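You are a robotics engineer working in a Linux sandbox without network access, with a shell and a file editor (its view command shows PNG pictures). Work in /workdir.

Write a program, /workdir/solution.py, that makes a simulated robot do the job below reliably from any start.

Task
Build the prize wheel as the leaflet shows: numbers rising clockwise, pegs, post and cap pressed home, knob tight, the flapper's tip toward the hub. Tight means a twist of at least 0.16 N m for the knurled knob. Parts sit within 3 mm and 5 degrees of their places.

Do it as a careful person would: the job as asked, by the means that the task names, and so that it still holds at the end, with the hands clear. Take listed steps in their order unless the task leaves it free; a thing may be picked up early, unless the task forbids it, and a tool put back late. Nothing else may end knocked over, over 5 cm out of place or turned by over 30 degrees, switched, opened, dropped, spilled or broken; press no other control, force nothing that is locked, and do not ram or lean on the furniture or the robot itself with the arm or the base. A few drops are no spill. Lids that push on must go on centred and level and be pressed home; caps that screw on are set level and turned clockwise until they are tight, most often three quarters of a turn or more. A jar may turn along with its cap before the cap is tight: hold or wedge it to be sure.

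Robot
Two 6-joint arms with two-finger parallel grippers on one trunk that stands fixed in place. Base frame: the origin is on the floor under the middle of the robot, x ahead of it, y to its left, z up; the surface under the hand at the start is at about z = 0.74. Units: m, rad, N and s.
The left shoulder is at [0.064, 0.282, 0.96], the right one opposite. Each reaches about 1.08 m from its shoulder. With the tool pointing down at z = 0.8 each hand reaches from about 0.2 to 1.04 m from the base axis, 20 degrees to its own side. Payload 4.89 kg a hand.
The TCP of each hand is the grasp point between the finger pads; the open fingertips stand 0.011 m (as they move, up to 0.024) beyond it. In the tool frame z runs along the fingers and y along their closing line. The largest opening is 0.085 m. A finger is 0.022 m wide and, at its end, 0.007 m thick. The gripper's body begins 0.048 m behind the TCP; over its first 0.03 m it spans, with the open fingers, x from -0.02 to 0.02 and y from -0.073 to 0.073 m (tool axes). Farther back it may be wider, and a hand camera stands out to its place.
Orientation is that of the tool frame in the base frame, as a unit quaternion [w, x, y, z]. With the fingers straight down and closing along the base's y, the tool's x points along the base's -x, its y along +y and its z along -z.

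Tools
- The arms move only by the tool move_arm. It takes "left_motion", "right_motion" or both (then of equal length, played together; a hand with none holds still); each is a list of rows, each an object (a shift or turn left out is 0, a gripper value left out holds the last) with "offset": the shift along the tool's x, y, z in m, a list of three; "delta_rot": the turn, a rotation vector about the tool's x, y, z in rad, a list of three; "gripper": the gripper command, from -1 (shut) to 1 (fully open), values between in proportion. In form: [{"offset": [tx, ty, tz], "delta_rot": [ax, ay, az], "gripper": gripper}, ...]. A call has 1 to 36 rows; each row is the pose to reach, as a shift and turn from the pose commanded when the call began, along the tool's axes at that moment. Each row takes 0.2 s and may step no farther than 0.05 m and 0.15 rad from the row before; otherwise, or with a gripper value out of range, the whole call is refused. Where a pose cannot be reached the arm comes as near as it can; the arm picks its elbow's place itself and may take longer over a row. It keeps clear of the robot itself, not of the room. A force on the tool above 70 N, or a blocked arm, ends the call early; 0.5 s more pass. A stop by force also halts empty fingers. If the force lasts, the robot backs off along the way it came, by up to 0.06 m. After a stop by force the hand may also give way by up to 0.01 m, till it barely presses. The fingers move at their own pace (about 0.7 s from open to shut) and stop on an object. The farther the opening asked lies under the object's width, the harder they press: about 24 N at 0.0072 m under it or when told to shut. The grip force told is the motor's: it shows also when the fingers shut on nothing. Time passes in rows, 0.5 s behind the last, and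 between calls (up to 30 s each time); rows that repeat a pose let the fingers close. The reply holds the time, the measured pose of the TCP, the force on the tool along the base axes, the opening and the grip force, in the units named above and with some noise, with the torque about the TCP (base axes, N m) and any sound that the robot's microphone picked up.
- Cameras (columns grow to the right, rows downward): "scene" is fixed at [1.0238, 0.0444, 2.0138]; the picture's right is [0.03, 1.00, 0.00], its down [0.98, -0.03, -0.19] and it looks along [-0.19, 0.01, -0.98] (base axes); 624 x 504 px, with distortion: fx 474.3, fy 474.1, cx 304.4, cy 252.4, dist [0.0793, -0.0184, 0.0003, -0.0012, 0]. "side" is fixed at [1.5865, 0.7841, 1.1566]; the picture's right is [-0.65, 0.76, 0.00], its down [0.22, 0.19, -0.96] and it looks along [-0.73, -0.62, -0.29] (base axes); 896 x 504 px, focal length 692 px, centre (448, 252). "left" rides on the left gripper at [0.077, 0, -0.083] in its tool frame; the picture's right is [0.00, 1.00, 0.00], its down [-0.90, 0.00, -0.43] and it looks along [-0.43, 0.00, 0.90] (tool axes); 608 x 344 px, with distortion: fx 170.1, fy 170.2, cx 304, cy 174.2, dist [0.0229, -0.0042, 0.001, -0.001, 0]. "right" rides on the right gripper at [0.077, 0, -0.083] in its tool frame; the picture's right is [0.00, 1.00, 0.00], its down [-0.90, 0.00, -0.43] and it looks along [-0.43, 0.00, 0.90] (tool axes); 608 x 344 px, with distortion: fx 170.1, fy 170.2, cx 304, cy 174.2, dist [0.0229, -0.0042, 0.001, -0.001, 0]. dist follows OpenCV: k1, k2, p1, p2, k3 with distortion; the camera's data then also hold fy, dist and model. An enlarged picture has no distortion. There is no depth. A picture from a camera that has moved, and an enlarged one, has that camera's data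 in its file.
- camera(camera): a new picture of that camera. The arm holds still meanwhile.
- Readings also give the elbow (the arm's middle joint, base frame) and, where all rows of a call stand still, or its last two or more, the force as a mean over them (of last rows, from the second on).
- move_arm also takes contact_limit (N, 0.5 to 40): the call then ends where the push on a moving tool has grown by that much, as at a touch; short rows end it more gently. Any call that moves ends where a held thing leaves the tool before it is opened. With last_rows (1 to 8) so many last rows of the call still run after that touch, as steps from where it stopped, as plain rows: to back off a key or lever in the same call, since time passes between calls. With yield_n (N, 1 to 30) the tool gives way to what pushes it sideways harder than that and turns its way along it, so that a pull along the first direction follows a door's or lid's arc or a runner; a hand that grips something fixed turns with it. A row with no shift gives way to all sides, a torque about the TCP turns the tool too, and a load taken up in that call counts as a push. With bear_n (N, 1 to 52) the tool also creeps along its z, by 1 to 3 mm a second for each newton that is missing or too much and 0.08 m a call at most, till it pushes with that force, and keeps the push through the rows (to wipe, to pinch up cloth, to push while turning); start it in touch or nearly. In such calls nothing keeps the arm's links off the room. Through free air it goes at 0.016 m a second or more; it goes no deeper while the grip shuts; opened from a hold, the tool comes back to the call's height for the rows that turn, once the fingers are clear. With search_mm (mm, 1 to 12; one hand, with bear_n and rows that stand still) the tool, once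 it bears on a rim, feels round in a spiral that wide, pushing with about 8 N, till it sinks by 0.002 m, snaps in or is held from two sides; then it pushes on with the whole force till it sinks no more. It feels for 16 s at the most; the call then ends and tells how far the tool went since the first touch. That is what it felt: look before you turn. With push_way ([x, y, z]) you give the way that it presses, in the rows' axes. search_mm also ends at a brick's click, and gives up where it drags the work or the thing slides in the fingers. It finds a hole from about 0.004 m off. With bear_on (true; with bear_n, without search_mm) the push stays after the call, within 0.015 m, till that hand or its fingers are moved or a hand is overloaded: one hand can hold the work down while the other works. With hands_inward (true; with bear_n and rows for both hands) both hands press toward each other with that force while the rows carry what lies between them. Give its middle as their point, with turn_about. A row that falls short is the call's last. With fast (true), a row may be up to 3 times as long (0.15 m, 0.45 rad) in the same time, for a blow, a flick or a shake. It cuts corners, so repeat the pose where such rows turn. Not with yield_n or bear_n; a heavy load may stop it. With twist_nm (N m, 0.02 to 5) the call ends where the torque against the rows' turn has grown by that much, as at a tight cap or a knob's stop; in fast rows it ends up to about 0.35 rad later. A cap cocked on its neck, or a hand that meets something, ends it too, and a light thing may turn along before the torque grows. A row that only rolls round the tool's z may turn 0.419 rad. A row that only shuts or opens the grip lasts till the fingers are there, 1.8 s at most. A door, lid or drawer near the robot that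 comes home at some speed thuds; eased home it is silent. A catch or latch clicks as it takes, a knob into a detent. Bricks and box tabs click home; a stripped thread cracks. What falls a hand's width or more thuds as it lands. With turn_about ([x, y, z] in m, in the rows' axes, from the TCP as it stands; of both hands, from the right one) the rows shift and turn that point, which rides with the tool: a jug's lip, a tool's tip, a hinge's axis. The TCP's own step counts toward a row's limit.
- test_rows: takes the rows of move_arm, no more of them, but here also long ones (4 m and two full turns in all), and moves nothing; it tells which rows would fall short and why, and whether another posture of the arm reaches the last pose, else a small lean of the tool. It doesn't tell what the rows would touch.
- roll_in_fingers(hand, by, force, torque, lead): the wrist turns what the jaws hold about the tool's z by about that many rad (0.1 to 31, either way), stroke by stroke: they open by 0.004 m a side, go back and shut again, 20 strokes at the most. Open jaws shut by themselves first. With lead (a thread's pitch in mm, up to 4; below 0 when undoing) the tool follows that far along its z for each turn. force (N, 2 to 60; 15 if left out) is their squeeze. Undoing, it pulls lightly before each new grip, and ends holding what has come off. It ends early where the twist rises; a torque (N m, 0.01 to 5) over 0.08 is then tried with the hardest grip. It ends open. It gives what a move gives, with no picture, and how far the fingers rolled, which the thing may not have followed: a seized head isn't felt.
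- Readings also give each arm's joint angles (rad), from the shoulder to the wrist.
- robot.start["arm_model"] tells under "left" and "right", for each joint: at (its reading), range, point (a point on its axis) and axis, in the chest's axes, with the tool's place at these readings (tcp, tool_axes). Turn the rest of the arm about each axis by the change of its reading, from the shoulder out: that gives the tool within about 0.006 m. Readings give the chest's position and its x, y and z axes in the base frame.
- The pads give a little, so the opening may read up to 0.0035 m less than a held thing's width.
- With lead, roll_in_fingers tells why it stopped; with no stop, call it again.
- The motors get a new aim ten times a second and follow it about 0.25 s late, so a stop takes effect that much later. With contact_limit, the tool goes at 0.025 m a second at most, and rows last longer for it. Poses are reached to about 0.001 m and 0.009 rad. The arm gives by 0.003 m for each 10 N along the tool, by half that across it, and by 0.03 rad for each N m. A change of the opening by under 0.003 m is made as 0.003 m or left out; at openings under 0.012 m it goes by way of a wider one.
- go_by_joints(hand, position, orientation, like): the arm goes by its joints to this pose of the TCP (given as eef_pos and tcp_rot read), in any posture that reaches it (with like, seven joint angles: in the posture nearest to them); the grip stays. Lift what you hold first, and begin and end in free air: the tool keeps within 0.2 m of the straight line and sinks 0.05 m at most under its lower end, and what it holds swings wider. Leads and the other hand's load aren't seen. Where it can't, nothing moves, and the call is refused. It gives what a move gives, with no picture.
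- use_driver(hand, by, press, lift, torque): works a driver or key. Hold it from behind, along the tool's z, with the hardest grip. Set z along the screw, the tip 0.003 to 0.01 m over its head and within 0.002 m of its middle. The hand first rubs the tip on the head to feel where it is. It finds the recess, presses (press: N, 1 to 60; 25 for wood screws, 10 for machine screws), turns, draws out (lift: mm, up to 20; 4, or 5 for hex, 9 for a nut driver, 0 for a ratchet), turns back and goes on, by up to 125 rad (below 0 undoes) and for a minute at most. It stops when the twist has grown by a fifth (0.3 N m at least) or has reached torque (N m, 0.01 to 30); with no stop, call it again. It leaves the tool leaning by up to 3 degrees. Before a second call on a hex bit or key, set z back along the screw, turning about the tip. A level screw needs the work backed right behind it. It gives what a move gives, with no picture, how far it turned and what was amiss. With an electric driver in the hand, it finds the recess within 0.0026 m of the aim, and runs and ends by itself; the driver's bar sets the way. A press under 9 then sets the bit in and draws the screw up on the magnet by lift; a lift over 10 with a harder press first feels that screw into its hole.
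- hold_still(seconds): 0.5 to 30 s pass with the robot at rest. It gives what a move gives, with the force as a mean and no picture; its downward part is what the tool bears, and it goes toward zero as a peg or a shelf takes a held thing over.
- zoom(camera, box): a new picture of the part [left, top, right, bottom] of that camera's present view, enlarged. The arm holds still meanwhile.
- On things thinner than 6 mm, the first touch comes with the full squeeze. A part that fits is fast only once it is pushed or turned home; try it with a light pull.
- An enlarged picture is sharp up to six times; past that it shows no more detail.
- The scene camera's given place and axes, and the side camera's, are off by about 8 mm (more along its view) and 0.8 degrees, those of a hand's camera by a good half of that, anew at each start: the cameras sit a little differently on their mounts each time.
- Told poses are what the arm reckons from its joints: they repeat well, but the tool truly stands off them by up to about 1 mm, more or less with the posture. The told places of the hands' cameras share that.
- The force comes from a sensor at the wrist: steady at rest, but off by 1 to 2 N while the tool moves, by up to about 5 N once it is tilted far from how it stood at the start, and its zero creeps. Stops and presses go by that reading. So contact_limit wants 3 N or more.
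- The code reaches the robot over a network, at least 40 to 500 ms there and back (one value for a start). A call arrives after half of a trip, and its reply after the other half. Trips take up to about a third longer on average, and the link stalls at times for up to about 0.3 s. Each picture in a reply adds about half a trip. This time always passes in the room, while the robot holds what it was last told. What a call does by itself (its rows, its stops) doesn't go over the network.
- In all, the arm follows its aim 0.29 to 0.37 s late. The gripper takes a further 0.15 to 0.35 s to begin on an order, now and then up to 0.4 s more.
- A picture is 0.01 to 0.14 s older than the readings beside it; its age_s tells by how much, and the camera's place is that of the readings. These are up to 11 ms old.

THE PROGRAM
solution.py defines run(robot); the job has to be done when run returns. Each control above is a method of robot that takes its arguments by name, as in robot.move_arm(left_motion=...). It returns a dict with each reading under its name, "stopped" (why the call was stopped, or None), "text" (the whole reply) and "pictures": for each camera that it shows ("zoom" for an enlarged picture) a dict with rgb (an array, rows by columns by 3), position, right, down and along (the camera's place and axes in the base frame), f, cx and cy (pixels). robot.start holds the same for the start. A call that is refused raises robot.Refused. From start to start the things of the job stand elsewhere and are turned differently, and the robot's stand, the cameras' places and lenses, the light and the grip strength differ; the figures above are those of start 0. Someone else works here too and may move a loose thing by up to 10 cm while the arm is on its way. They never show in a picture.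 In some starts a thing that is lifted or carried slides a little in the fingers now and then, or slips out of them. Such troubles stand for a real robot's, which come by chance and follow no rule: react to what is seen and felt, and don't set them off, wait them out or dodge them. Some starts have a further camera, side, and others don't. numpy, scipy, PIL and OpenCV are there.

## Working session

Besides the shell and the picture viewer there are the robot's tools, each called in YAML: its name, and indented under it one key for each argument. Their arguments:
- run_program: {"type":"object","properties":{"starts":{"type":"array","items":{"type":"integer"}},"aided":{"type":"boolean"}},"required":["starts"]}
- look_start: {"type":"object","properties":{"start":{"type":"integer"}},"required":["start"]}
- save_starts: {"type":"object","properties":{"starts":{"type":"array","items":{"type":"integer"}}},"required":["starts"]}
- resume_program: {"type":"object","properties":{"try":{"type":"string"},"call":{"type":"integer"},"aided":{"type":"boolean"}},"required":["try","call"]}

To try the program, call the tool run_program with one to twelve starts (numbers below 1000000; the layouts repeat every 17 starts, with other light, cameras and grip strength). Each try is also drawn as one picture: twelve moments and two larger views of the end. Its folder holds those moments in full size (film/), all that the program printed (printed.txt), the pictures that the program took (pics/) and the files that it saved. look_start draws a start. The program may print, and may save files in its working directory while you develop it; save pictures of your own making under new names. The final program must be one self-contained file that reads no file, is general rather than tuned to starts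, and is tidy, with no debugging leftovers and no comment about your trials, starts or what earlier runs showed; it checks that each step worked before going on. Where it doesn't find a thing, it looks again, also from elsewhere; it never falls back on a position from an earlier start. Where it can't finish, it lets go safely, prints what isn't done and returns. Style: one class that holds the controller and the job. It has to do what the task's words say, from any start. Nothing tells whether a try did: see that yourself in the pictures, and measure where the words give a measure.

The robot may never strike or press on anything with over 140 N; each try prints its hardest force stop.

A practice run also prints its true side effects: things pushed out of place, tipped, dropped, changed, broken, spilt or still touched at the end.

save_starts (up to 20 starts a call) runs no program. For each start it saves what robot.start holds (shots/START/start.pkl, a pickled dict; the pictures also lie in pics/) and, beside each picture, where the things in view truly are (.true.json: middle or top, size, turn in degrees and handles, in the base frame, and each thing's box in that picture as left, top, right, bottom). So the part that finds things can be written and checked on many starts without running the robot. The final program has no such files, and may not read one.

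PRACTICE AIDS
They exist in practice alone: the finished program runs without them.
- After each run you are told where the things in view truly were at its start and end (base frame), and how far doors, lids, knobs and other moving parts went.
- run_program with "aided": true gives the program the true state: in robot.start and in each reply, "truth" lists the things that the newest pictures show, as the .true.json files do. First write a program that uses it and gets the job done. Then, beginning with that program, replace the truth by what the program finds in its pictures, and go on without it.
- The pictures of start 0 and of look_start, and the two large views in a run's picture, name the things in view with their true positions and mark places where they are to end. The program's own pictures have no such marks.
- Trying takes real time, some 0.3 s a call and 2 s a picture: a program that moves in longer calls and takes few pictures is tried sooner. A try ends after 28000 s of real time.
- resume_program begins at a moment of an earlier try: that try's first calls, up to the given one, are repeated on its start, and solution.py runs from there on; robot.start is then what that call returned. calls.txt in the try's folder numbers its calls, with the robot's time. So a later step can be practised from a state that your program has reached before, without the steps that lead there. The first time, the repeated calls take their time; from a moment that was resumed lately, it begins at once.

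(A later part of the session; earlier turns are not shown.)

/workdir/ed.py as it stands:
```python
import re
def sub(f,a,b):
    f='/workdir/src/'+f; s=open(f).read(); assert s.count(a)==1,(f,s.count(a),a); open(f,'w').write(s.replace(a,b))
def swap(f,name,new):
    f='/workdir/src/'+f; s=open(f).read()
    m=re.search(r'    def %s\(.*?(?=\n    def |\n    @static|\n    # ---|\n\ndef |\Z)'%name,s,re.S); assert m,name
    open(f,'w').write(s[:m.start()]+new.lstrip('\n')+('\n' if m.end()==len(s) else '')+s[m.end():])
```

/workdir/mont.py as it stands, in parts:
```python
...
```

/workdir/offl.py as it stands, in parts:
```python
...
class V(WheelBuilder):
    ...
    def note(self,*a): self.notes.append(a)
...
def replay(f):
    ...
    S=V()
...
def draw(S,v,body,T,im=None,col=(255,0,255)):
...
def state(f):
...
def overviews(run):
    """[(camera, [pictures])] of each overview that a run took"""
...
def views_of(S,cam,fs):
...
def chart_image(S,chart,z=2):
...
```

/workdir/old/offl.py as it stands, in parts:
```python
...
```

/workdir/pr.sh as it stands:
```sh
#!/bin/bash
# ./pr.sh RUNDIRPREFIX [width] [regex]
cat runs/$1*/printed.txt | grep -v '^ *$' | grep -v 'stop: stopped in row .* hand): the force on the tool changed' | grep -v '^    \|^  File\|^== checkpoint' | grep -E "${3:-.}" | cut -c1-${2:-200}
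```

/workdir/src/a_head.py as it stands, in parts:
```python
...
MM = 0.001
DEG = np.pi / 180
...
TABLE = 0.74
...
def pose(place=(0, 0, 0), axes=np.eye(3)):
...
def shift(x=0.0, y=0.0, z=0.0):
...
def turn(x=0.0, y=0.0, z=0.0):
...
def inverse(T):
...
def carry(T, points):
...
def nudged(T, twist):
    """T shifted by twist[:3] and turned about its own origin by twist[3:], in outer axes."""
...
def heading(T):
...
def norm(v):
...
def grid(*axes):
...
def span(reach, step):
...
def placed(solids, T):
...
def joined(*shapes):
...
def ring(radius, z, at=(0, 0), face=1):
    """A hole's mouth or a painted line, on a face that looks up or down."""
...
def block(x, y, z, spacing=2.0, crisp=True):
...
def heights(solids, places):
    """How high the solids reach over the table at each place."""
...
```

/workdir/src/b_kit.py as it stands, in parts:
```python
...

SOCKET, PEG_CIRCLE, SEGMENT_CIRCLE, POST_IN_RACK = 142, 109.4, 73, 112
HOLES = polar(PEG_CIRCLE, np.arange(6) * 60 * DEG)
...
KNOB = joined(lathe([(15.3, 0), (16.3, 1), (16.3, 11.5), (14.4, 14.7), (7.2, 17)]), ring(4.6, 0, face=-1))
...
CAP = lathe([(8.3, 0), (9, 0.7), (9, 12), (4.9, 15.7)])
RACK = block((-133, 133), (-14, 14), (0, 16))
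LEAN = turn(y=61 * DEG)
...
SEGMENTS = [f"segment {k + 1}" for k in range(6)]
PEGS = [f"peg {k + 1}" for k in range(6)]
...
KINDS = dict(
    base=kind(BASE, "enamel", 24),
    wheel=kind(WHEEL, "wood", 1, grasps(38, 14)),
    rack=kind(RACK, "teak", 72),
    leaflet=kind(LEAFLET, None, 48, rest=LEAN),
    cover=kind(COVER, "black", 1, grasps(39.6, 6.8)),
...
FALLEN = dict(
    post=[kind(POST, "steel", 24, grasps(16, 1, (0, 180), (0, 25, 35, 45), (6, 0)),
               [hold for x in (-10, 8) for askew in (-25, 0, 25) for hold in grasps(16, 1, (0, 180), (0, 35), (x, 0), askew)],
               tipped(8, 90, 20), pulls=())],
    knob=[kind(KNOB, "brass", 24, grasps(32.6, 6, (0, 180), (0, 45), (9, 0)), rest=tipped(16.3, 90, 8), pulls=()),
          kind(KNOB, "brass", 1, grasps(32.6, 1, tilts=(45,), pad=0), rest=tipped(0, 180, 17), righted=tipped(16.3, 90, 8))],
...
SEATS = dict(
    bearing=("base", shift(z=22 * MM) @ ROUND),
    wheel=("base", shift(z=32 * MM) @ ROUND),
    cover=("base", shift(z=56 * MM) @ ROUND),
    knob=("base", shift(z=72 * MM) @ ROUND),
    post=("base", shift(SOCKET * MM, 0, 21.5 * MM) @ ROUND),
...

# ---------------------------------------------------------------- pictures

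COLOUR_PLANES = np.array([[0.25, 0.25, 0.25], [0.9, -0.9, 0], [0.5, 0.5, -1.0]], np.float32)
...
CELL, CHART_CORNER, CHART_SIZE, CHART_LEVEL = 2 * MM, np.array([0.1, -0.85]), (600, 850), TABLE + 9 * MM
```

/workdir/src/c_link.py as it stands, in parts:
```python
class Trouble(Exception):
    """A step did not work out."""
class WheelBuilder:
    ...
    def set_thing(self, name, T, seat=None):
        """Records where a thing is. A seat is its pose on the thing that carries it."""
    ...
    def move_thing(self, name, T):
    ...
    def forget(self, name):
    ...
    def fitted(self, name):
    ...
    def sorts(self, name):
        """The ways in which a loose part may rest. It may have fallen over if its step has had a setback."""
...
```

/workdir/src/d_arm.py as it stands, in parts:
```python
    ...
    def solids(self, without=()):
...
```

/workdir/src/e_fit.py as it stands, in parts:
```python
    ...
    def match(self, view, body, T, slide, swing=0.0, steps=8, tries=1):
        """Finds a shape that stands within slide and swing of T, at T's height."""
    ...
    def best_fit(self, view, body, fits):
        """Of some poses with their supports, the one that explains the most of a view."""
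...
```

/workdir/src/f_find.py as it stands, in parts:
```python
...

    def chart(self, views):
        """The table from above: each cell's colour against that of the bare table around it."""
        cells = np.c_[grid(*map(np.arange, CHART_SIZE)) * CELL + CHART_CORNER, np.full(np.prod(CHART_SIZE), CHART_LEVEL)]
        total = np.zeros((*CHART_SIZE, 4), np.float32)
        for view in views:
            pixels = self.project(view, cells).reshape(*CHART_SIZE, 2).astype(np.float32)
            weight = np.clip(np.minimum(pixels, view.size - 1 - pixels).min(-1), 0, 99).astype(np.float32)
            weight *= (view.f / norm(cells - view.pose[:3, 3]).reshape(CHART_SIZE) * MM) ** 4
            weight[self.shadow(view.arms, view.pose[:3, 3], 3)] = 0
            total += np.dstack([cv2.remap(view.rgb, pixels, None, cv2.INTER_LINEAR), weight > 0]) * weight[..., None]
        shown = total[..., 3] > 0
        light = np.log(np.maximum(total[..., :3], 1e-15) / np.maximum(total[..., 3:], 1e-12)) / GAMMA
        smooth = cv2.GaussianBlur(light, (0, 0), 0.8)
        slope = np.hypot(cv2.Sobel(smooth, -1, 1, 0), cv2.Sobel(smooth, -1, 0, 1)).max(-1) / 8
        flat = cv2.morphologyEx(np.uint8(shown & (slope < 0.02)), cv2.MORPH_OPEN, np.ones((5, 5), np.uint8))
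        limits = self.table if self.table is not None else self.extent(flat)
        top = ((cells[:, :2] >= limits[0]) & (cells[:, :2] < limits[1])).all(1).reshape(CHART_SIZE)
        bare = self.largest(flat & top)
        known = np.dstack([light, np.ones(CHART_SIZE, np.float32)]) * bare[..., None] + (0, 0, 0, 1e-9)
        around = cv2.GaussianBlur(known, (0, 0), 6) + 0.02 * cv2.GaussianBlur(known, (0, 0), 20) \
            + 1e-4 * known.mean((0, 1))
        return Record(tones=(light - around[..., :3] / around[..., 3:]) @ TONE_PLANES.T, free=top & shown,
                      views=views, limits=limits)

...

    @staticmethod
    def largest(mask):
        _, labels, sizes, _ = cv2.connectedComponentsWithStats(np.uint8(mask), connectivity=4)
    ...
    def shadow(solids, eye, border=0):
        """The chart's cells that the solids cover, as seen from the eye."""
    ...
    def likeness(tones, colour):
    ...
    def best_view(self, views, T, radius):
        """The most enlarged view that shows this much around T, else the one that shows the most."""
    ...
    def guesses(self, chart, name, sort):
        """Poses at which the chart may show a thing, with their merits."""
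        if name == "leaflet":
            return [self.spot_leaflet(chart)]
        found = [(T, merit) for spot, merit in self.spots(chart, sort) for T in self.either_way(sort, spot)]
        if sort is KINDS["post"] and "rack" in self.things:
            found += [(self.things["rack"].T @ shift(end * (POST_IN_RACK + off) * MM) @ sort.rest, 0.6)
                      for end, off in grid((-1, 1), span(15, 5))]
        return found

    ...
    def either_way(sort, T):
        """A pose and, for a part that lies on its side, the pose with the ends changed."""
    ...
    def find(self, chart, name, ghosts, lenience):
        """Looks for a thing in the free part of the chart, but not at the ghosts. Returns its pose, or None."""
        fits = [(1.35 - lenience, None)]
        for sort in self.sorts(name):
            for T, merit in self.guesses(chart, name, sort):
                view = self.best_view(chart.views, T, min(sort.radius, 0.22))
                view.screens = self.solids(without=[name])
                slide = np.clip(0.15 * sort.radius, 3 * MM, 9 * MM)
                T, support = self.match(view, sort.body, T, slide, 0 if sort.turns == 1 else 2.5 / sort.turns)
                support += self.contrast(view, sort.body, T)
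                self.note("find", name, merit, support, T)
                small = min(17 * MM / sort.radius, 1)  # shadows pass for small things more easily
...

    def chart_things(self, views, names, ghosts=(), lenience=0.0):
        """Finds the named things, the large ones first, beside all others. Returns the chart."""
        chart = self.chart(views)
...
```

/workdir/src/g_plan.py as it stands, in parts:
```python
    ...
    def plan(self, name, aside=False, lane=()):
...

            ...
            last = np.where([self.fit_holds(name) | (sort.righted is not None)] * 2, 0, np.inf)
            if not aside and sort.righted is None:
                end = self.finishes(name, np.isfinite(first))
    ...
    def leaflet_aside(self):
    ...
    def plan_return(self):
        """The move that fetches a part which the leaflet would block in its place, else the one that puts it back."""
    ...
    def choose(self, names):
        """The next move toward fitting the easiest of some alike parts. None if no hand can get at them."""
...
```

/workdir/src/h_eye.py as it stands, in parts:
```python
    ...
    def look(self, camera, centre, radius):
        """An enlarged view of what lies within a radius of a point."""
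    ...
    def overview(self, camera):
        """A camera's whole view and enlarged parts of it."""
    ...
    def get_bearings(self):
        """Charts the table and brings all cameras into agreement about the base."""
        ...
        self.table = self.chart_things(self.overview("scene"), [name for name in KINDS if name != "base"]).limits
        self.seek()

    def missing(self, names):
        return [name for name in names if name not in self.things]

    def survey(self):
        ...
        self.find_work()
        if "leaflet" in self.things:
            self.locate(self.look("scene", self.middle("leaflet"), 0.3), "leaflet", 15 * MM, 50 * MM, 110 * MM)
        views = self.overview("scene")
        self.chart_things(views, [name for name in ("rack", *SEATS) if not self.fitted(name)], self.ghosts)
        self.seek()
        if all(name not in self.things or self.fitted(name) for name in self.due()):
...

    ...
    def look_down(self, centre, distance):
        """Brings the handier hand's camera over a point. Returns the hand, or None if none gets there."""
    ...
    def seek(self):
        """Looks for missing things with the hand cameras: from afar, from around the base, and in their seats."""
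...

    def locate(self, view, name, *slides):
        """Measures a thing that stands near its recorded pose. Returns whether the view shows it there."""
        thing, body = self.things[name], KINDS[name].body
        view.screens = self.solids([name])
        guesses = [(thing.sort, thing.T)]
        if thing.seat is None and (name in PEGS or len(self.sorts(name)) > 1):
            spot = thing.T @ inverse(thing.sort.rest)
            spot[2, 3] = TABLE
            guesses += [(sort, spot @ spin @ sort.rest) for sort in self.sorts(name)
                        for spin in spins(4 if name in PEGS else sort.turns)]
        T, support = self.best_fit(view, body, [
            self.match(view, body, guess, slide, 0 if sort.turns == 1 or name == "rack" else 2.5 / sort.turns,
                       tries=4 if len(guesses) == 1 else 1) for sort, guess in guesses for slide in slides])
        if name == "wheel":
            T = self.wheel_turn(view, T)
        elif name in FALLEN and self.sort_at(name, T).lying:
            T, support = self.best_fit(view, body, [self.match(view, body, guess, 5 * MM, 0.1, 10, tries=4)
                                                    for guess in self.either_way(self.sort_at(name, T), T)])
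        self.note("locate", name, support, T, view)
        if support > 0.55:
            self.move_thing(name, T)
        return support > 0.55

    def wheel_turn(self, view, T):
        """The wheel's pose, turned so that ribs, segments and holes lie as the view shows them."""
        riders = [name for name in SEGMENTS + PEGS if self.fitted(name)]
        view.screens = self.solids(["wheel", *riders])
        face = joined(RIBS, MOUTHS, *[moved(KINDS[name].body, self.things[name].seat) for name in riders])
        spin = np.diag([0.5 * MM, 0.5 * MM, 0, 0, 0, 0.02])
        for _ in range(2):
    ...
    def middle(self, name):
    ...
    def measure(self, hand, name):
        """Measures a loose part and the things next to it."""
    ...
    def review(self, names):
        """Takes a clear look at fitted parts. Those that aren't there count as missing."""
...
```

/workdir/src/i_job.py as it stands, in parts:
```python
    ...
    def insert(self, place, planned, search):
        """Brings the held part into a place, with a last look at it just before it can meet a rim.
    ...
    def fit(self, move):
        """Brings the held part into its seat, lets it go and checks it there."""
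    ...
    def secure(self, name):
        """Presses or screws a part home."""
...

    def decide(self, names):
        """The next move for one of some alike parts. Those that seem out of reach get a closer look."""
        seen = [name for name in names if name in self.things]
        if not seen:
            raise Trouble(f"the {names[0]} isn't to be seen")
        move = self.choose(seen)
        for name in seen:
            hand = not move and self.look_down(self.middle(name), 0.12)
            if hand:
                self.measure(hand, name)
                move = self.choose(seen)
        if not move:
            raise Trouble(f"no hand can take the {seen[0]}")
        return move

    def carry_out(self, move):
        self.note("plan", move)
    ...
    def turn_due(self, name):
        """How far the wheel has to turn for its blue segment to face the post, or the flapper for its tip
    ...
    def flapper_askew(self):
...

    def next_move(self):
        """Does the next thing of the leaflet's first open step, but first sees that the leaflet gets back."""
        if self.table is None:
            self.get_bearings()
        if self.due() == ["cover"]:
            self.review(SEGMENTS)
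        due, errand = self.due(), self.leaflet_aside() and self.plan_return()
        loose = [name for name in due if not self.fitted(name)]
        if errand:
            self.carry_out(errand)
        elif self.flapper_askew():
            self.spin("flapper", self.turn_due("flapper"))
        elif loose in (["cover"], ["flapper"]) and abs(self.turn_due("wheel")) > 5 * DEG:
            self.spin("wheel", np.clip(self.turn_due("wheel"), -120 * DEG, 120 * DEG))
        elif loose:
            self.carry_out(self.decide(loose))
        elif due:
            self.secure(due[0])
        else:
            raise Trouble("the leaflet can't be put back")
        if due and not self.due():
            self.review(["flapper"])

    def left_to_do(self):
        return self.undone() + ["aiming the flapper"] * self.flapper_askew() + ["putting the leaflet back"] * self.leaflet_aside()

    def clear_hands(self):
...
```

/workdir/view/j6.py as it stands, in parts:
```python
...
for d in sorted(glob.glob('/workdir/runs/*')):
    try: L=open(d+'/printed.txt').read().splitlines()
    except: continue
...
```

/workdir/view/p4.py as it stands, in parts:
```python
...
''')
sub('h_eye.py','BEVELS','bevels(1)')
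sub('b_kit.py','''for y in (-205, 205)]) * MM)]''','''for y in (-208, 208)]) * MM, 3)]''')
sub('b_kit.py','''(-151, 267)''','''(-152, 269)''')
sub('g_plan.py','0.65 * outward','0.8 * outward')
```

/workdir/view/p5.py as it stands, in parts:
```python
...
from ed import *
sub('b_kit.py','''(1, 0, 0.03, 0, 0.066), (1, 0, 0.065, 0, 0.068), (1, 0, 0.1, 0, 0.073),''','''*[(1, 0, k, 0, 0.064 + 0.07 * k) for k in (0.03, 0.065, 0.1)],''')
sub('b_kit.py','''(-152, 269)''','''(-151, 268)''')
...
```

View /tmp/m.png

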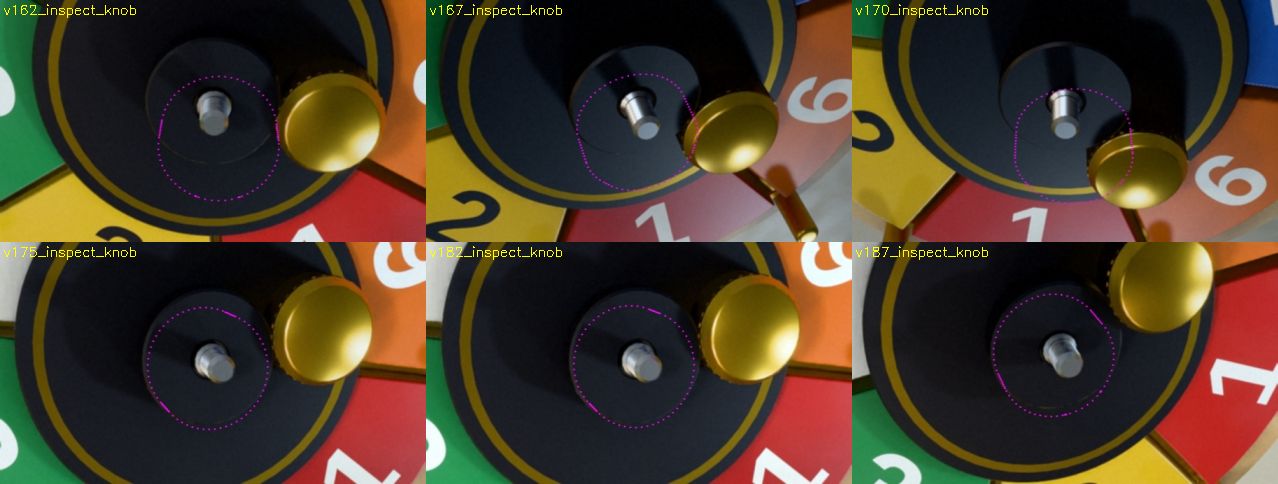

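```bash
cd /workdir && python3 - <<'E'
from ed import *
swap('f_find.py','settled','''
    def settled(self, name, sort, T):
        """How a part comes to rest that is let down at T, on the table or on whatever other things are there."""
        spot = T @ inverse(sort.rest)
        spot = shift(*spot[:2, 3], TABLE) @ turn(z=heading(spot))
        points = carry(spot @ sort.rest, sort.body.edges[:, :3]) - spot[:3, 3]
        points = np.vstack([points * (share, share, 1) for share in (0.9, 0.6, 0.3)])
        under = [s for other, thing in self.things.items() if other != name for s in placed(thing.sort.body.solids, thing.T)]
        needed = heights(under, points[:, :2] + spot[:2, 3]) - points[:, 2]
        slopes = grid(*[span(0.36, 0.02)] * 2)
        lifts = (needed - slopes @ points[:, :2].T).max(1)
        k = (lifts + 1 * MM * norm(slopes)).argmin()
        return nudged(spot, np.r_[0, 0, lifts[k] + 0.5 * MM, slopes[k, 1], -slopes[k, 0], 0]) @ sort.rest

    def raised(self, name, sort, T, eye):
        """Where a part rests on other things that, to the eye, seems to lie on the table at T."""
        found = shift(z=55 * MM) @ T
        for _ in range(2):
            found = self.settled(name, sort, shift(*(eye - T[:3, 3]) * (found - T)[2, 3] / (eye[2] - T[2, 3])) @ T)
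        return found
''')
sub('f_find.py','''        if sort is KINDS["post"] and "rack" in self.things:''','''        if chart.atop:
            return [(self.raised(name, sort, T, chart.views[0].pose[:3, 3]), merit) for T, merit in found]
        if sort is KINDS["post"] and "rack" in self.things:''')
swap('f_find.py','chart_things','''
    def strike_out(self, chart, name):
        """Takes a known thing off the chart. For a search atop things, cells of another colour stay."""
        thing = self.things[name]
        plain = not (chart.atop and thing.sort.colour) or self.likeness(chart.tones, thing.sort.colour) > 0.5
        for eye in {tuple(view.pose[:3, 3]) for view in chart.views}:
            chart.free &= ~(self.shadow(thing.solids, np.array(eye), 1) & plain)

    def chart_things(self, views, names, ghosts=(), lenience=0.0, atop=False):
        """Finds the named things, the large ones first, beside all others or atop them. Returns the chart."""
        chart = self.chart(views, atop)
        for name in names:
            self.things.pop(name, None)
        for name in self.things:
            self.strike_out(chart, name)
        for name in [name for name in KINDS if name in names]:
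            T = self.find(chart, name, ghosts, lenience)
            if T is not None:
                self.set_thing(name, T)
                self.strike_out(chart, name)
        return chart
''')
sub('f_find.py','def chart(self, views):','def chart(self, views, atop):')
sub('f_find.py','views=views, limits=limits)','views=views, limits=limits, atop=atop)')
E
cat > /tmp/t1.py <<'E'
import sys; sys.path.insert(0,'/workdir')
from offl import *
run='047_start236'
S=state(f'runs/{run}/state0649.pkl'); ov=overviews(run)
cam,fs=[o for o in ov if o[0]=='scene'][-1]
vs=views_of(S,cam,fs)
def show(T): return "(%.1f %.1f %.1f h%.1f t%.1f)" % (*(T[:3, 3] * 1000 - (0, 0, 740)), heading(T) / DEG, np.arccos(min(T[2, 2], 1)) / DEG)
S.forget('knob'); S.notes=[]; t=time.time()
ch=S.chart_things(vs,['knob'],atop=True); print(time.time()-t)
for n in S.notes: print(n[1],'%.2f %.2f -> %.2f'%(n[2],n[3],n[3]+n[2]/2),show(n[4]))
print(S.things.get('knob') and show(S.things['knob'].T))
im=chart_image(S,ch,4); im[cv2.resize(np.uint8(ch.free),None,fx=4,fy=4,interpolation=0)==0]//=3
c=np.int32((S.things['base'].T[:2,3]-CHART_CORNER)/CELL*4)
cv2.imwrite('/tmp/a.png',im[c[0]-450:c[0]+350,c[1]-400:c[1]+400])
E
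python3 /tmp/t1.py
```

```text
2.2610042095184326
knob 0.48 1.57 -> 1.81 (774.2 -177.4 61.5 h0.0 t0.0)
knob 0.15 1.18 -> 1.25 (614.8 -139.5 0.5 h0.0 t0.0)
knob 0.12 1.15 -> 1.21 (745.2 -268.3 55.4 h0.0 t0.0)
knob 0.51 1.49 -> 1.75 (774.9 -182.6 77.8 h62.8 t90.0)
knob 0.51 1.29 -> 1.55 (782.0 -167.3 77.8 h-113.2 t90.0)
knob 0.26 1.28 -> 1.41 (752.3 -268.5 71.7 h-175.0 t90.0)
knob 0.26 1.18 -> 1.31 (737.1 -269.1 71.7 h-0.5 t90.0)
knob 0.23 1.20 -> 1.32 (606.8 -139.7 16.8 h-6.6 t90.0)
knob 0.23 1.35 -> 1.46 (627.0 -141.3 16.8 h-177.5 t90.0)
knob 0.48 1.32 -> 1.56 (770.2 -175.2 78.5 h180.0 t180.0)
knob 0.15 1.08 -> 1.15 (616.4 -140.0 17.5 h180.0 t180.0)
knob 0.12 1.18 -> 1.24 (744.1 -272.0 72.4 h180.0 t180.0)
(774.2 -177.4 61.5 h0.0 t0.0)
```

View /tmp/a.png

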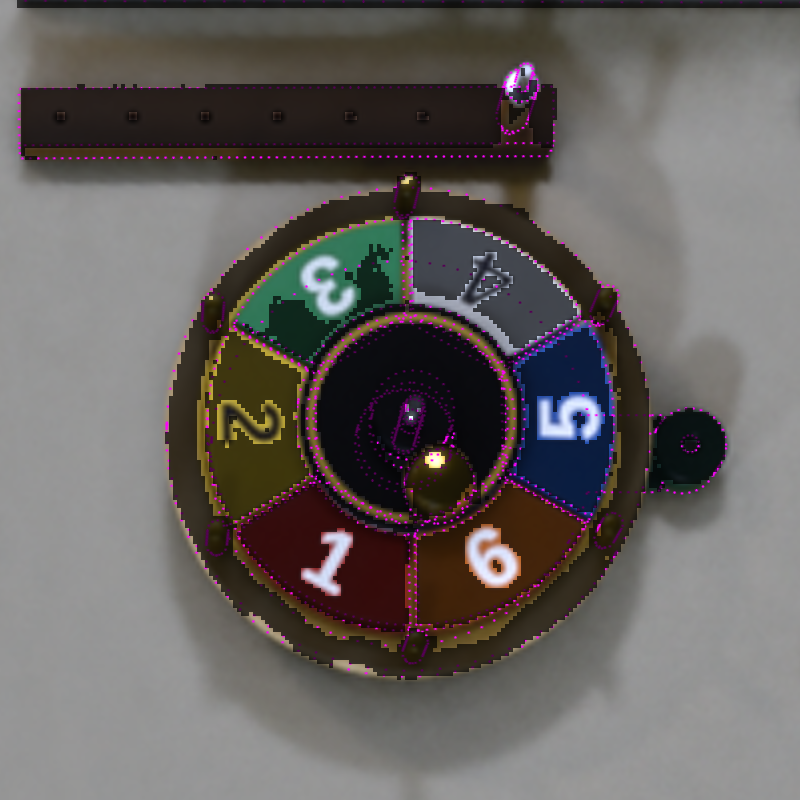

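```bash
cd /workdir && python3 - <<'E'
from ed import *
sub('f_find.py','''            return [(self.raised(name, sort, T, chart.views[0].pose[:3, 3]), merit) for T, merit in found]
''','''            found = [(self.raised(name, sort, T, chart.views[0].pose[:3, 3]), merit) for T, merit in found]
            return [(T, merit) for T, merit in found if (T @ inverse(sort.rest))[2, 3] < HIGHEST_PERCH]
''')
sub('b_kit.py','''
# ---------------------------------------------------------------- pictures''','''HIGHEST_PERCH = TABLE + 74 * MM  # nothing loose stays lying on the axle or on the post's pin

# ---------------------------------------------------------------- pictures''')
sub('c_link.py','''    @staticmethod
    def sort_at(''','''    def perched(self, name):
        """Whether a part lies loose on top of other things."""
        return name in self.loose() and (self.things[name].T @ inverse(self.things[name].sort.rest))[2, 3] > TABLE + 2.5 * MM

    @staticmethod
    def sort_at(''')
sub('h_eye.py','''        self.seek()
        if all(name not in self.things or self.fitted(name) for name in self.due()):
            self.chart_things(views, self.missing(self.due())[:1], self.ghosts, lenience=0.45)
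''','''        self.seek()
        self.chart_things(views, self.missing(SEATS), self.ghosts, atop=True)
        if all(name not in self.things or self.fitted(name) for name in self.due()):
            self.chart_things(views, self.missing(self.due())[:1], self.ghosts, lenience=0.45, atop=self.doubt % 2 == 0)
''')
swap('h_eye.py','locate','''
    def locate(self, view, name, *slides):
        """Measures a thing that stands near its recorded pose. Returns whether the view shows it there."""
        thing, body, perched = self.things[name], KINDS[name].body, self.perched(name)
        view.screens = self.solids([name])
        guesses = [(thing.sort, thing.T)]
        if thing.seat is None and (name in PEGS or len(self.sorts(name)) > 1):
            spot = thing.T @ inverse(thing.sort.rest)
            spot[2, 3] = spot[2, 3] if perched else TABLE
            guesses += [(sort, spot @ spin @ sort.rest) for sort in self.sorts(name)
                        for spin in spins(4 if name in PEGS else sort.turns)]
        T, support = self.best_fit(view, body, [
            self.match(view, body, guess, slide, 0 if sort.turns == 1 or name == "rack" else 2.5 / sort.turns,
                       tries=4 if len(guesses) == 1 else 1) for sort, guess in guesses for slide in slides])
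        sort = self.sort_at(name, T)
        if name == "wheel":
            T = self.wheel_turn(view, T)
        elif perched:
            T, support = self.best_fit(view, body, [
                self.match(view, body, self.settled(name, sort, shift(*off) @ guess), 4 * MM, 0.1 * (sort.turns > 1))
                for off in grid(*[span(4 * MM, 4 * MM)] * 2) for guess in self.either_way(sort, T)])
        elif name in FALLEN and sort.lying:
            T, support = self.best_fit(view, body, [self.match(view, body, guess, 5 * MM, 0.1, 10, tries=4)
                                                    for guess in self.either_way(sort, T)])
        self.note("locate", name, support, T, view)
        if support > 0.55:
            self.move_thing(name, T)
        return support > 0.55
''')
sub('g_plan.py','''            if not aside and sort.righted is None:''','''            if not aside and sort.righted is None and not self.perched(name):''')
swap('i_job.py','next_move','''
    def next_move(self):
        """Does the next thing of the leaflet's first open step, but first clears the work of fallen parts
        and sees that the leaflet gets back."""
        if self.table is None:
            self.get_bearings()
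        perched = list(filter(self.perched, SEATS))
        if self.due() == ["cover"] and not perched:
            self.review(SEGMENTS)
        due, errand = self.due(), self.decide(perched) if perched else self.leaflet_aside() and self.plan_return()
        loose = [name for name in due if not self.fitted(name)]
        if errand:
            self.carry_out(errand)
        elif self.flapper_askew():
            self.spin("flapper", self.turn_due("flapper"))
        elif loose in (["cover"], ["flapper"]) and abs(self.turn_due("wheel")) > 5 * DEG:
            self.spin("wheel", np.clip(self.turn_due("wheel"), -120 * DEG, 120 * DEG))
        elif loose:
            self.carry_out(self.decide(loose))
        elif due:
            self.secure(due[0])
        else:
            raise Trouble("the leaflet can't be put back")
        if due and not self.due():
            self.review(["flapper"])
''')
swap('i_job.py','decide','''
    def decide(self, names):
        """The next move for one of some alike parts. Those that seem out of reach get a closer look."""
        seen = [name for name in names if name in self.things]
        if not seen:
            raise Trouble(f"the {names[0]} isn't to be seen")
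        move = self.choose(seen)
        for name in seen:
            hand = (not move or move.name == "leaflet") and self.look_down(self.middle(name), 0.12)
            if hand:
                self.measure(hand, name)
                move = self.choose(seen)
        if not move:
            raise Trouble(f"no hand can take the {seen[0]}")
        return move
''')
sub('f_find.py','slide = np.clip(0.15 * sort.radius, 3 * MM, 9 * MM)','slide = np.clip(0.15 * sort.radius, 3 * MM, 20 * MM if name == "rack" else 9 * MM)')
E
cat > /tmp/t2.py <<'E'
import sys; sys.path.insert(0,'/workdir')
from offl import *
def show(T): return "(%.1f %.1f %.1f h%.1f t%.1f)" % (*(T[:3, 3] * 1000 - (0, 0, 740)), heading(T) / DEG, np.arccos(min(T[2, 2], 1)) / DEG)
ims=[]
for f in sorted(glob.glob('runs/047_start236/v*inspect_knob.pkl'))[:6]:
    S,v,name,T=replay(f); S.doubt=1; S.home=set(PEGS)
    for start in (shift(.7742,-.1774,.8015),shift(.7749,-.1826,.8178)@turn(z=1.1)@turn(y=90*DEG)@shift(z=-8*MM),shift(.770,-.180,.8105)):
        S.set_thing('knob',start); t=time.time()
        print(S.locate(v,'knob',14*MM),'%.2f'%S.notes[-1][2],show(S.notes[-1][3]),'%.1fs'%(time.time()-t),end=' | ')
    print(); cv2.imwrite('/tmp/k%d.png'%len(ims),draw(S,v,KNOB,S.notes[-1][3])); ims.append('/tmp/k%d.png'%len(ims))
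S2=state('runs/047_start236/state0649.pkl'); S2.set_thing('knob',S.things['knob'].T)
m=S2.choose(['knob']); print(m and (m.hand,m.cost,m.hold.tilt,getattr(m,'place',None)))
E
python3 /tmp/t2.py; python3 mont.py /tmp/m.png 3 0.7 /tmp/k?.png
```

```text
True 0.61 (764.6 -159.9 77.7 h171.2 t89.4) 2.4s | True 0.61 (765.9 -160.7 77.8 h-101.5 t90.0) 2.3s | True 0.59 (760.0 -173.1 83.9 h-132.7 t114.5) 2.4s | 
True 0.92 (771.8 -177.2 61.3 h0.0 t0.0) 1.3s | True 0.93 (771.7 -177.1 61.4 h63.0 t0.0) 1.3s | True 0.58 (747.1 -171.2 78.0 h-70.3 t90.6) 2.4s | 
True 0.92 (771.9 -177.3 61.5 h0.0 t0.0) 1.3s | True 0.90 (771.9 -177.3 61.5 h63.0 t0.0) 1.3s | False 0.45 (752.9 -161.9 79.2 h-118.0 t99.2) 2.3s | 
True 0.87 (772.2 -177.2 61.2 h0.0 t0.0) 1.3s | True 0.85 (772.1 -177.2 61.2 h63.0 t0.0) 1.3s | True 0.66 (759.5 -179.7 86.1 h-128.5 t119.0) 2.3s | 
True 0.87 (772.1 -177.1 61.1 h0.0 t0.0) 1.2s | True 0.87 (772.1 -177.1 61.1 h63.0 t0.0) 1.3s | True 0.62 (757.5 -178.8 89.7 h-126.9 t118.9) 2.4s | 
False 0.53 (775.4 -173.2 77.8 h-123.2 t90.0) 2.2s | True 0.63 (767.4 -167.2 77.8 h-58.5 t90.0) 2.0s | True 0.90 (772.6 -176.8 61.3 h0.0 t0.0) 1.3s | 
('right', np.float64(2.512568445869502), np.float64(0.0), array([[ 0.866, -0.5  ,  0.   ,  0.63 ],
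       [ 0.5  ,  0.866,  0.   , -0.026],
       [ 0.   ,  0.   ,  1.   ,  0.74 ],
       [ 0.   ,  0.   ,  0.   ,  1.   ]]))
```

View /tmp/m.png

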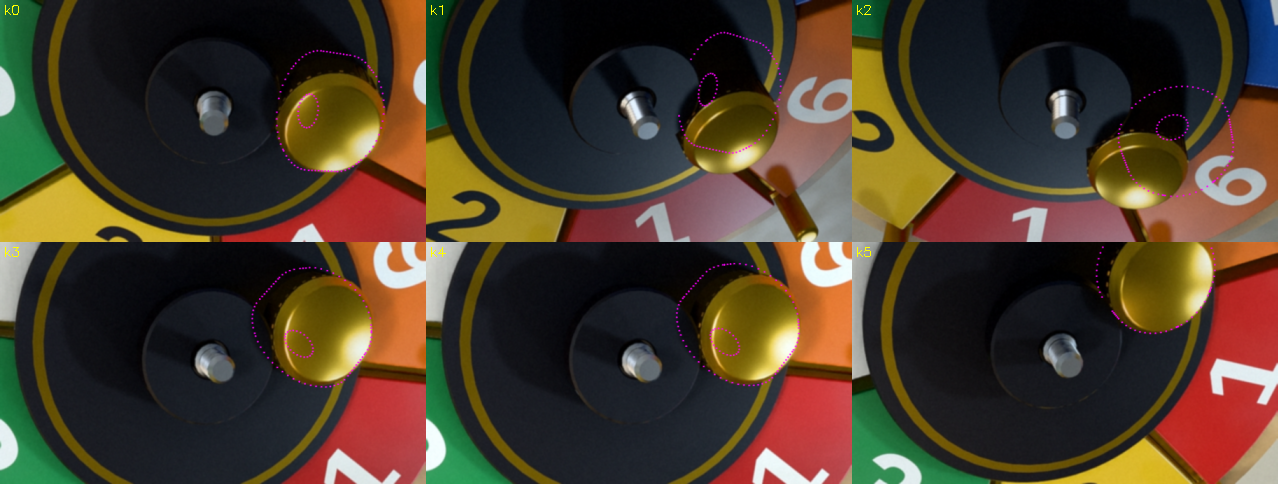

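```bash
cd /workdir && python3 - <<'E'
from ed import *
swap('h_eye.py','locate','''
    def locate(self, view, name, *slides):
        """Measures a thing that stands near its recorded pose. Returns whether the view shows it there."""
        thing, body, perched = self.things[name], KINDS[name].body, self.perched(name)
        view.screens = self.solids([name])
        guesses = [(thing.sort, thing.T)]
        if thing.seat is None and (name in PEGS or len(self.sorts(name)) > 1):
            spot = thing.T @ inverse(thing.sort.rest)
            spot[2, 3] = spot[2, 3] if perched else TABLE
            guesses += [(sort, spot @ spin @ sort.rest) for sort in self.sorts(name)
                        for spin in spins(4 if name in PEGS else sort.turns)]
        fits = [self.match(view, body, guess, slide, 0 if sort.turns == 1 or name == "rack" else 2.5 / sort.turns,
                           tries=4 if len(guesses) == 1 else 1) for sort, guess in guesses for slide in slides]
        T, support = self.best_fit(view, body, self.resting_fits(view, name, fits) if perched else fits)
        if name == "wheel":
            T = self.wheel_turn(view, T)
        elif name in FALLEN and self.sort_at(name, T).lying and not perched:
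            T, support = self.best_fit(view, body, [self.match(view, body, guess, 5 * MM, 0.1, 10, tries=4)
                                                    for guess in self.either_way(self.sort_at(name, T), T)])
        self.note("locate", name, support, T, view)
        if support > 0.55:
            self.move_thing(name, T)
        return support > 0.55

    def resting_fits(self, view, name, rough):
        """Fits of a part as it would rest on other things, around the best rough fit of each sort."""
        body, fits = KINDS[name].body, []
        for sort in [KINDS[name], *FALLEN.get(name, ())]:
            alike = [fit for fit in rough if self.sort_at(name, fit[0]) is sort]
            for T in self.either_way(sort, self.best_fit(view, body, alike)[0]) if alike else ():
                fits += [self.match(view, body, self.settled(name, sort, shift(*off) @ T), 4 * MM, 0.1 * (sort.turns > 1))
                         for off in grid(*[span(4 * MM, 4 * MM)] * 2)]
        return fits
''')
E
python3 /tmp/t2.py; python3 mont.py /tmp/m.png 3 0.7 /tmp/k?.png
```

```text
True 0.89 (772.2 -177.0 61.2 h0.0 t0.0) 2.8s | True 0.90 (772.2 -177.0 61.2 h63.0 t0.0) 2.6s | True 0.89 (772.2 -177.0 61.2 h0.0 t0.0) 2.7s | 
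True 0.92 (771.8 -177.2 61.3 h0.0 t0.0) 2.6s | True 0.93 (771.7 -177.1 61.4 h63.0 t0.0) 2.6s | True 0.58 (747.1 -171.2 78.0 h-70.3 t90.6) 2.7s | 
True 0.92 (771.9 -177.3 61.5 h0.0 t0.0) 2.8s | True 0.90 (771.9 -177.3 61.5 h63.0 t0.0) 2.5s | True 0.55 (768.3 -177.0 78.5 h180.0 t180.0) 2.6s | 
True 0.87 (772.2 -177.2 61.2 h0.0 t0.0) 2.5s | True 0.85 (772.1 -177.2 61.2 h63.0 t0.0) 2.5s | True 0.87 (772.2 -177.2 61.2 h0.0 t0.0) 2.5s | 
True 0.87 (772.1 -177.1 61.1 h0.0 t0.0) 2.6s | True 0.87 (772.1 -177.1 61.1 h63.0 t0.0) 2.6s | True 0.87 (772.1 -177.1 61.1 h0.0 t0.0) 2.7s | 
True 0.90 (772.6 -176.8 61.3 h0.0 t0.0) 2.7s | True 0.91 (772.6 -176.8 61.3 h63.0 t0.0) 2.5s | True 0.90 (772.6 -176.8 61.3 h0.0 t0.0) 2.5s | 
('right', np.float64(2.512568445869502), np.float64(0.0), array([[ 0.866, -0.5  ,  0.   ,  0.63 ],
       [ 0.5  ,  0.866,  0.   , -0.026],
       [ 0.   ,  0.   ,  1.   ,  0.74 ],
       [ 0.   ,  0.   ,  0.   ,  1.   ]]))
```

```bash
cd /workdir && grep -H "DROP" runs/*/printed.txt | sed 's/runs\///; s/\/printed.txt//' | awk '{print $4}' | sort | uniq -c; grep -H "DROP wheel\|DROP cover\|DROP bearing" runs/*/printed.txt | cut -c1-150
cat > /tmp/t3.py <<'E'
import sys; sys.path.insert(0,'/workdir')
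from offl import *
def show(T): return "(%.1f %.1f h%.1f)" % (*(T[:2, 3] * 1000), heading(T) / DEG)
for run in sorted(glob.glob('runs/047_*')):
    run=run[5:]; sts=sorted(glob.glob(f'runs/{run}/state*.pkl')); S=state(sts[1]); out=[]
    post=S.things['post'].T
    for cam,fs in [o for o in overviews(run) if o[0]=='scene'][1:4]:
        S=state(sts[1]); S.notes=[]; vs=views_of(S,cam,fs)
        for n in list(S.things):
            if n not in('base','leaflet'): S.things.pop(n)
        S.chart_things(vs,['rack'])
        T=S.things['rack'].T; out.append(show(T)+' post at %.1f'%((inverse(T)@post)[0,3]*1000))
    print(run,out,flush=True)
E
python3 /tmp/t3.py
```

```text
      2 bearing
      1 cover
      2 flapper
      1 knob
     20 peg
      1 post
     27 segment
      4 wheel
runs/019_start17/printed.txt:[569 835s] DROP cover (675.1 -293.5 90.2 h7.2 t0.5)
runs/029_start60/printed.txt:[68 111s] DROP bearing (952.0 -65.8 86.6 h-37.6 t0.2)
runs/038_start60/printed.txt:[78 125s] DROP wheel (919.0 -498.1 50.1 h-15.0 t0.3)
runs/039_start176/printed.txt:[49 86s] DROP bearing (652.2 111.7 50.2 h30.0 t0.2)
runs/047_start221/printed.txt:[89 178s] DROP wheel (871.5 -282.2 99.2 h3.1 t0.5)
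runs/047_start231/printed.txt:[67 116s] DROP wheel (842.1 -387.4 49.9 h0.1 t0.2)
runs/047_start235/printed.txt:[76 134s] DROP wheel (856.8 -251.0 101.9 h6.0 t0.4)
047_start211 ['(625.0 -147.3 h90.0) post at 112.9', '(624.7 -147.3 h90.3) post at 112.9', '(624.7 -147.3 h90.3) post at 113.0']
047_start213 ['(675.8 -197.3 h90.2) post at 111.7', '(675.4 -197.9 h90.5) post at 112.3']
047_start221 ['(575.6 -96.9 h89.7) post at 112.8', '(575.6 -96.9 h89.7) post at 112.8', '(575.5 -96.9 h89.8) post at 112.8']
047_start222 ['(775.2 47.5 h89.9) post at -112.8', '(775.4 47.4 h90.0) post at -112.7', '(775.4 47.4 h90.0) post at -112.7']
047_start229 ['(574.9 -196.8 h90.1) post at 112.7']
047_start230 ['(676.3 -197.9 h90.1) post at 112.1', '(676.3 -198.0 h90.2) post at 112.2']
047_start231 ['(625.5 -96.1 h90.1) post at 110.4', '(625.4 -96.1 h90.1) post at 110.4', '(625.2 -110.8 h90.4) post at 125.1']
047_start233 ['(575.2 -146.6 h89.6) post at 112.2', '(575.1 -146.5 h89.6) post at 112.1']
047_start234 ['(574.5 -98.2 h90.1) post at 112.5', '(574.4 -98.2 h90.1) post at 112.6']
047_start235 ['(625.5 -147.8 h90.0) post at 111.7', '(625.6 -147.9 h90.1) post at 111.8']
047_start236 ['(574.8 -248.3 h89.9) post at 112.8', '(574.3 -248.2 h90.2) post at 112.7', '(574.5 -248.3 h90.2) post at 112.8']
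047_start237 ['(576.4 -198.1 h90.3) post at 112.3', '(576.3 -198.2 h90.3) post at 112.4', '(576.3 -198.2 h90.3) post at 112.4']
```

```bash
cd /workdir && for r in 047_start221 047_start235 047_start231; do ./pr.sh $r 150 'adjust scene|locate wheel|DROP|plan wheel' | head -8; done
cat > /tmp/t4.py <<'E'
import sys; sys.path.insert(0,'/workdir')
from offl import *
run='047_start231'; sts=sorted(glob.glob(f'runs/{run}/state*.pkl'))
cam,fs=[o for o in overviews(run) if o[0]=='scene'][3]
S=state(sts[1]); S.notes=[]; vs=views_of(S,cam,fs)
for n in list(S.things):
    if n not in('base','leaflet'): S.things.pop(n)
S.chart_things(vs,['rack'])
for n in S.notes: print('%.2f %.2f'%n[2:4],n[4][:2,3])
T=S.things['rack'].T; v=S.best_view(vs,T,0.13)
cv2.imwrite('/tmp/a.png',cv2.resize(draw(S,v,RACK,T),None,fx=1.5,fy=1.5))
E
python3 /tmp/t4.py
```

```text
[34 71s] adjust scene 0.9378 [ 0.92 -2.88 -3.53  2.56  2.93  0.71] [740.56 -39.65 740.  ]
[82 164s] plan wheel right  tilt 0 w38 cost 0.0 turn 0 
[84 169s] locate wheel 0.9682 (892.2 -355.9 -0.2 h-21.2 t0.0) v009
[89 178s] DROP wheel (871.5 -282.2 99.2 h3.1 t0.5)
[107 190s] plan wheel right  tilt 0 w38 cost 0.1 turn 0 
[109 209s] locate wheel 0.9543 (891.6 -351.6 -0.1 h-19.1 t0.0) v011
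[123 234s] locate wheel 0.9694 (739.7 -39.4 31.7 h115.6 t0.0) v013
[131 248s] locate wheel 0.9889 (739.4 -39.5 31.8 h115.6 t0.0) v015
[33 62s] adjust scene 0.8681 [-0.7  -1.14 -7.1  -1.82  7.04 -4.75] [790.27 -90.68 740.  ]
[69 123s] plan wheel right  tilt 0 w38 cost 0.0 turn 0 
[71 126s] locate wheel 0.9676 (880.7 -362.7 -0.2 h1.6 t0.0) v007
[76 134s] DROP wheel (856.8 -251.0 101.9 h6.0 t0.4)
[94 144s] plan wheel right  tilt 0 w38 cost 0.0 turn 0 
[96 159s] locate wheel 0.9657 (874.4 -324.2 -0.2 h3.8 t0.0) v009
[110 181s] locate wheel 0.925 (790.6 -90.2 31.5 h93.8 t0.0) v011
[119 200s] locate wheel 0.9194 (790.7 -90.1 31.7 h93.6 t0.0) v013
[35 66s] adjust scene 0.8872 [ -2.45 -10.53 -10.98  -1.06 -10.28   5.57] [790.12 -40.38 740.  ]
[60 99s] plan wheel right  tilt 0 w38 cost 0.0 turn 0 
[63 109s] locate wheel 0.9797 (842.6 -387.6 -0.3 h-16.0 t0.0) v006
[67 116s] DROP wheel (842.1 -387.4 49.9 h0.1 t0.2)
[81 121s] plan wheel right  tilt 0 w38 cost 0.0 turn 0 
[83 137s] locate wheel 0.9821 (842.2 -387.5 -0.2 h-14.7 t0.0) v008
[97 159s] locate wheel 0.9015 (790.7 -40.6 31.7 h60.4 t0.0) v010
[106 178s] locate wheel 0.9467 (790.1 -40.7 31.7 h59.8 t0.0) v012
0.76 1.52 [ 0.625 -0.111]
0.38 0.93 [ 0.626 -0.218]
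0.32 0.96 [0.625 0.033]
```

View /tmp/a.png

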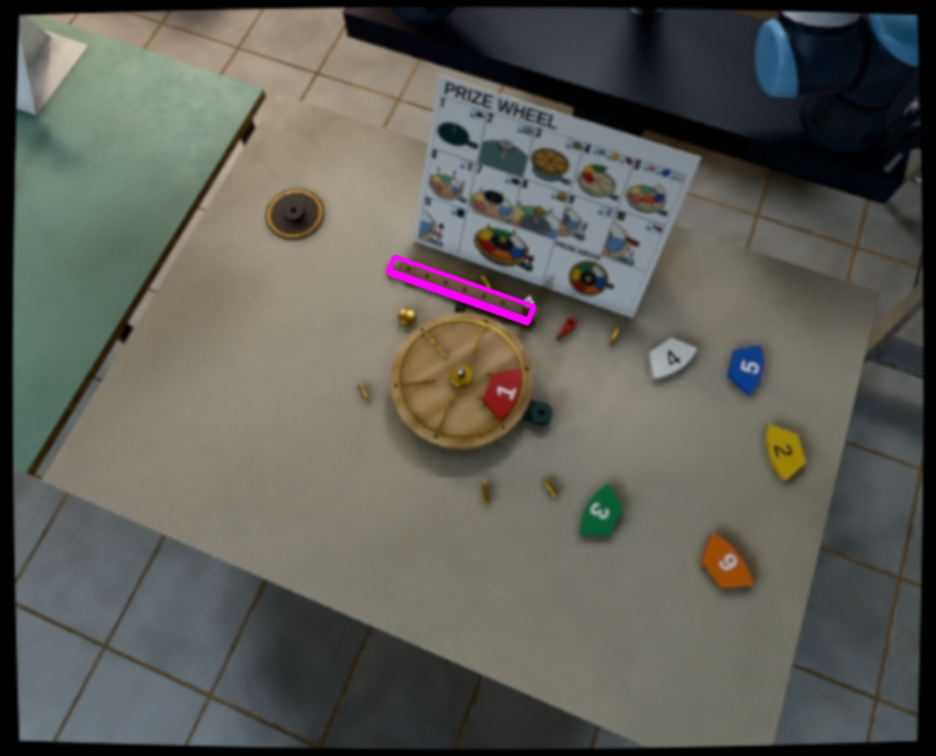

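```bash
cd /workdir && python3 - <<'E'
from ed import *
sub('f_find.py','slide = np.clip(0.15 * sort.radius, 3 * MM, 20 * MM if name == "rack" else 9 * MM)','slide = np.clip(0.15 * sort.radius, 3 * MM, 9 * MM)')
sub('b_kit.py','RACK = block((-133, 133), (-14, 14), (0, 16))','RACK = joined(block((-133, 133), (-14, 14), (0, 16)), *[ring(3.5, 16, (end * POST_IN_RACK, 0)) for end in (-1, 1)])')
sub('b_kit.py','= 142, 109.4, 73, 112','= 142, 109.4, 73, 112.5')
sub('h_eye.py','''        if "leaflet" in self.things:
            self.locate(self.look("scene", self.middle("leaflet"), 0.3), "leaflet", 15 * MM, 50 * MM, 110 * MM)
        views = self.overview("scene")
        self.chart_things(views, [name for name in ("rack", *SEATS) if not self.fitted(name)], self.ghosts)
''','''        for name, radius in (("leaflet", 0.3), ("rack", 0.2)):
            if name in self.things:
                self.locate(self.look("scene", self.middle(name), radius), name, 15 * MM, 50 * MM, 110 * MM)
        views = self.overview("scene")
        self.chart_things(views, [name for name in SEATS if not self.fitted(name)], self.ghosts)
''')
E
cat > /tmp/t3.py <<'E'
import sys; sys.path.insert(0,'/workdir')
from offl import *
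rng=np.random.default_rng(0)
for run in sorted(glob.glob('runs/047_*')):
    run=run[5:]; sts=sorted(glob.glob(f'runs/{run}/state*.pkl')); out=[]
    for cam,fs in [o for o in overviews(run) if o[0]=='scene'][1:4]:
        n=int(os.path.basename(fs[0]).split('_')[0])
        S=state(sts[1]); post=S.things['post'].T; vs=views_of(S,cam,fs); T0=S.things['rack'].T
        v=S.best_view(vs[1:],T0,0.14)
        for n in list(S.things):
            if n not in('base','leaflet','rack','post'): S.things.pop(n)
        for off in (0,14,-14,70):
            S.set_thing('rack',T0@shift(off*MM,off*MM*(off>50)*0.5)); S.locate(v,'rack',15*MM,50*MM,110*MM)
            p=(inverse(S.things['rack'].T)@post)[:2,3]*1000
            out.append('%.0f,%.0f'%(abs(p[0]),p[1]))
        out.append('(%.2f) |'%S.notes[-1][2])
    print(run,*out,flush=True)
E
python3 /tmp/t3.py
```

```text
047_start211 113,1 113,1 113,1 11,-39 (0.55) | 113,1 113,1 113,1 43,-34 (0.55) | 113,1 113,1 113,1 11,-39 (0.57) |
047_start213 113,0 113,0 113,0 90,0 (0.84) | 113,0 113,0 113,0 90,0 (0.81) |
047_start221 113,1 113,1 113,1 47,-42 (0.63) | 113,1 113,1 113,1 53,-42 (0.60) | 113,1 113,1 113,1 57,-42 (0.63) |
047_start222 113,-0 113,-0 113,-0 113,-13 (0.74) | 113,-0 113,-0 113,-0 131,-0 (0.85) | 113,-0 113,-0 113,-0 134,-0 (0.81) |
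047_start229 113,0 113,0 113,0 39,-44 (0.61) |
047_start230 112,1 112,1 112,1 29,-43 (0.59) | 112,1 112,1 112,1 54,-43 (0.58) |
047_start231 112,1 112,1 112,1 40,-34 (0.53) | 112,1 112,1 112,1 53,-42 (0.56) | 112,1 112,1 112,1 39,-42 (0.56) |
047_start233 113,1 113,1 113,1 39,-41 (0.63) | 113,1 113,1 113,1 40,-41 (0.65) |
047_start234 113,1 113,1 113,1 112,7 (0.60) | 113,1 113,1 113,1 113,13 (0.62) |
047_start235 113,1 113,1 113,1 84,1 (0.82) | 113,1 113,1 113,1 84,1 (0.81) |
047_start236 113,1 113,1 113,1 80,-77 (0.93) | 113,1 113,1 113,1 90,1 (0.78) | 113,1 113,1 113,1 90,1 (0.78) |
047_start237 113,1 112,1 112,1 40,-45 (0.62) | 113,1 113,1 113,1 56,-45 (0.62) | 112,1 112,1 113,1 57,-45 (0.65) |
```

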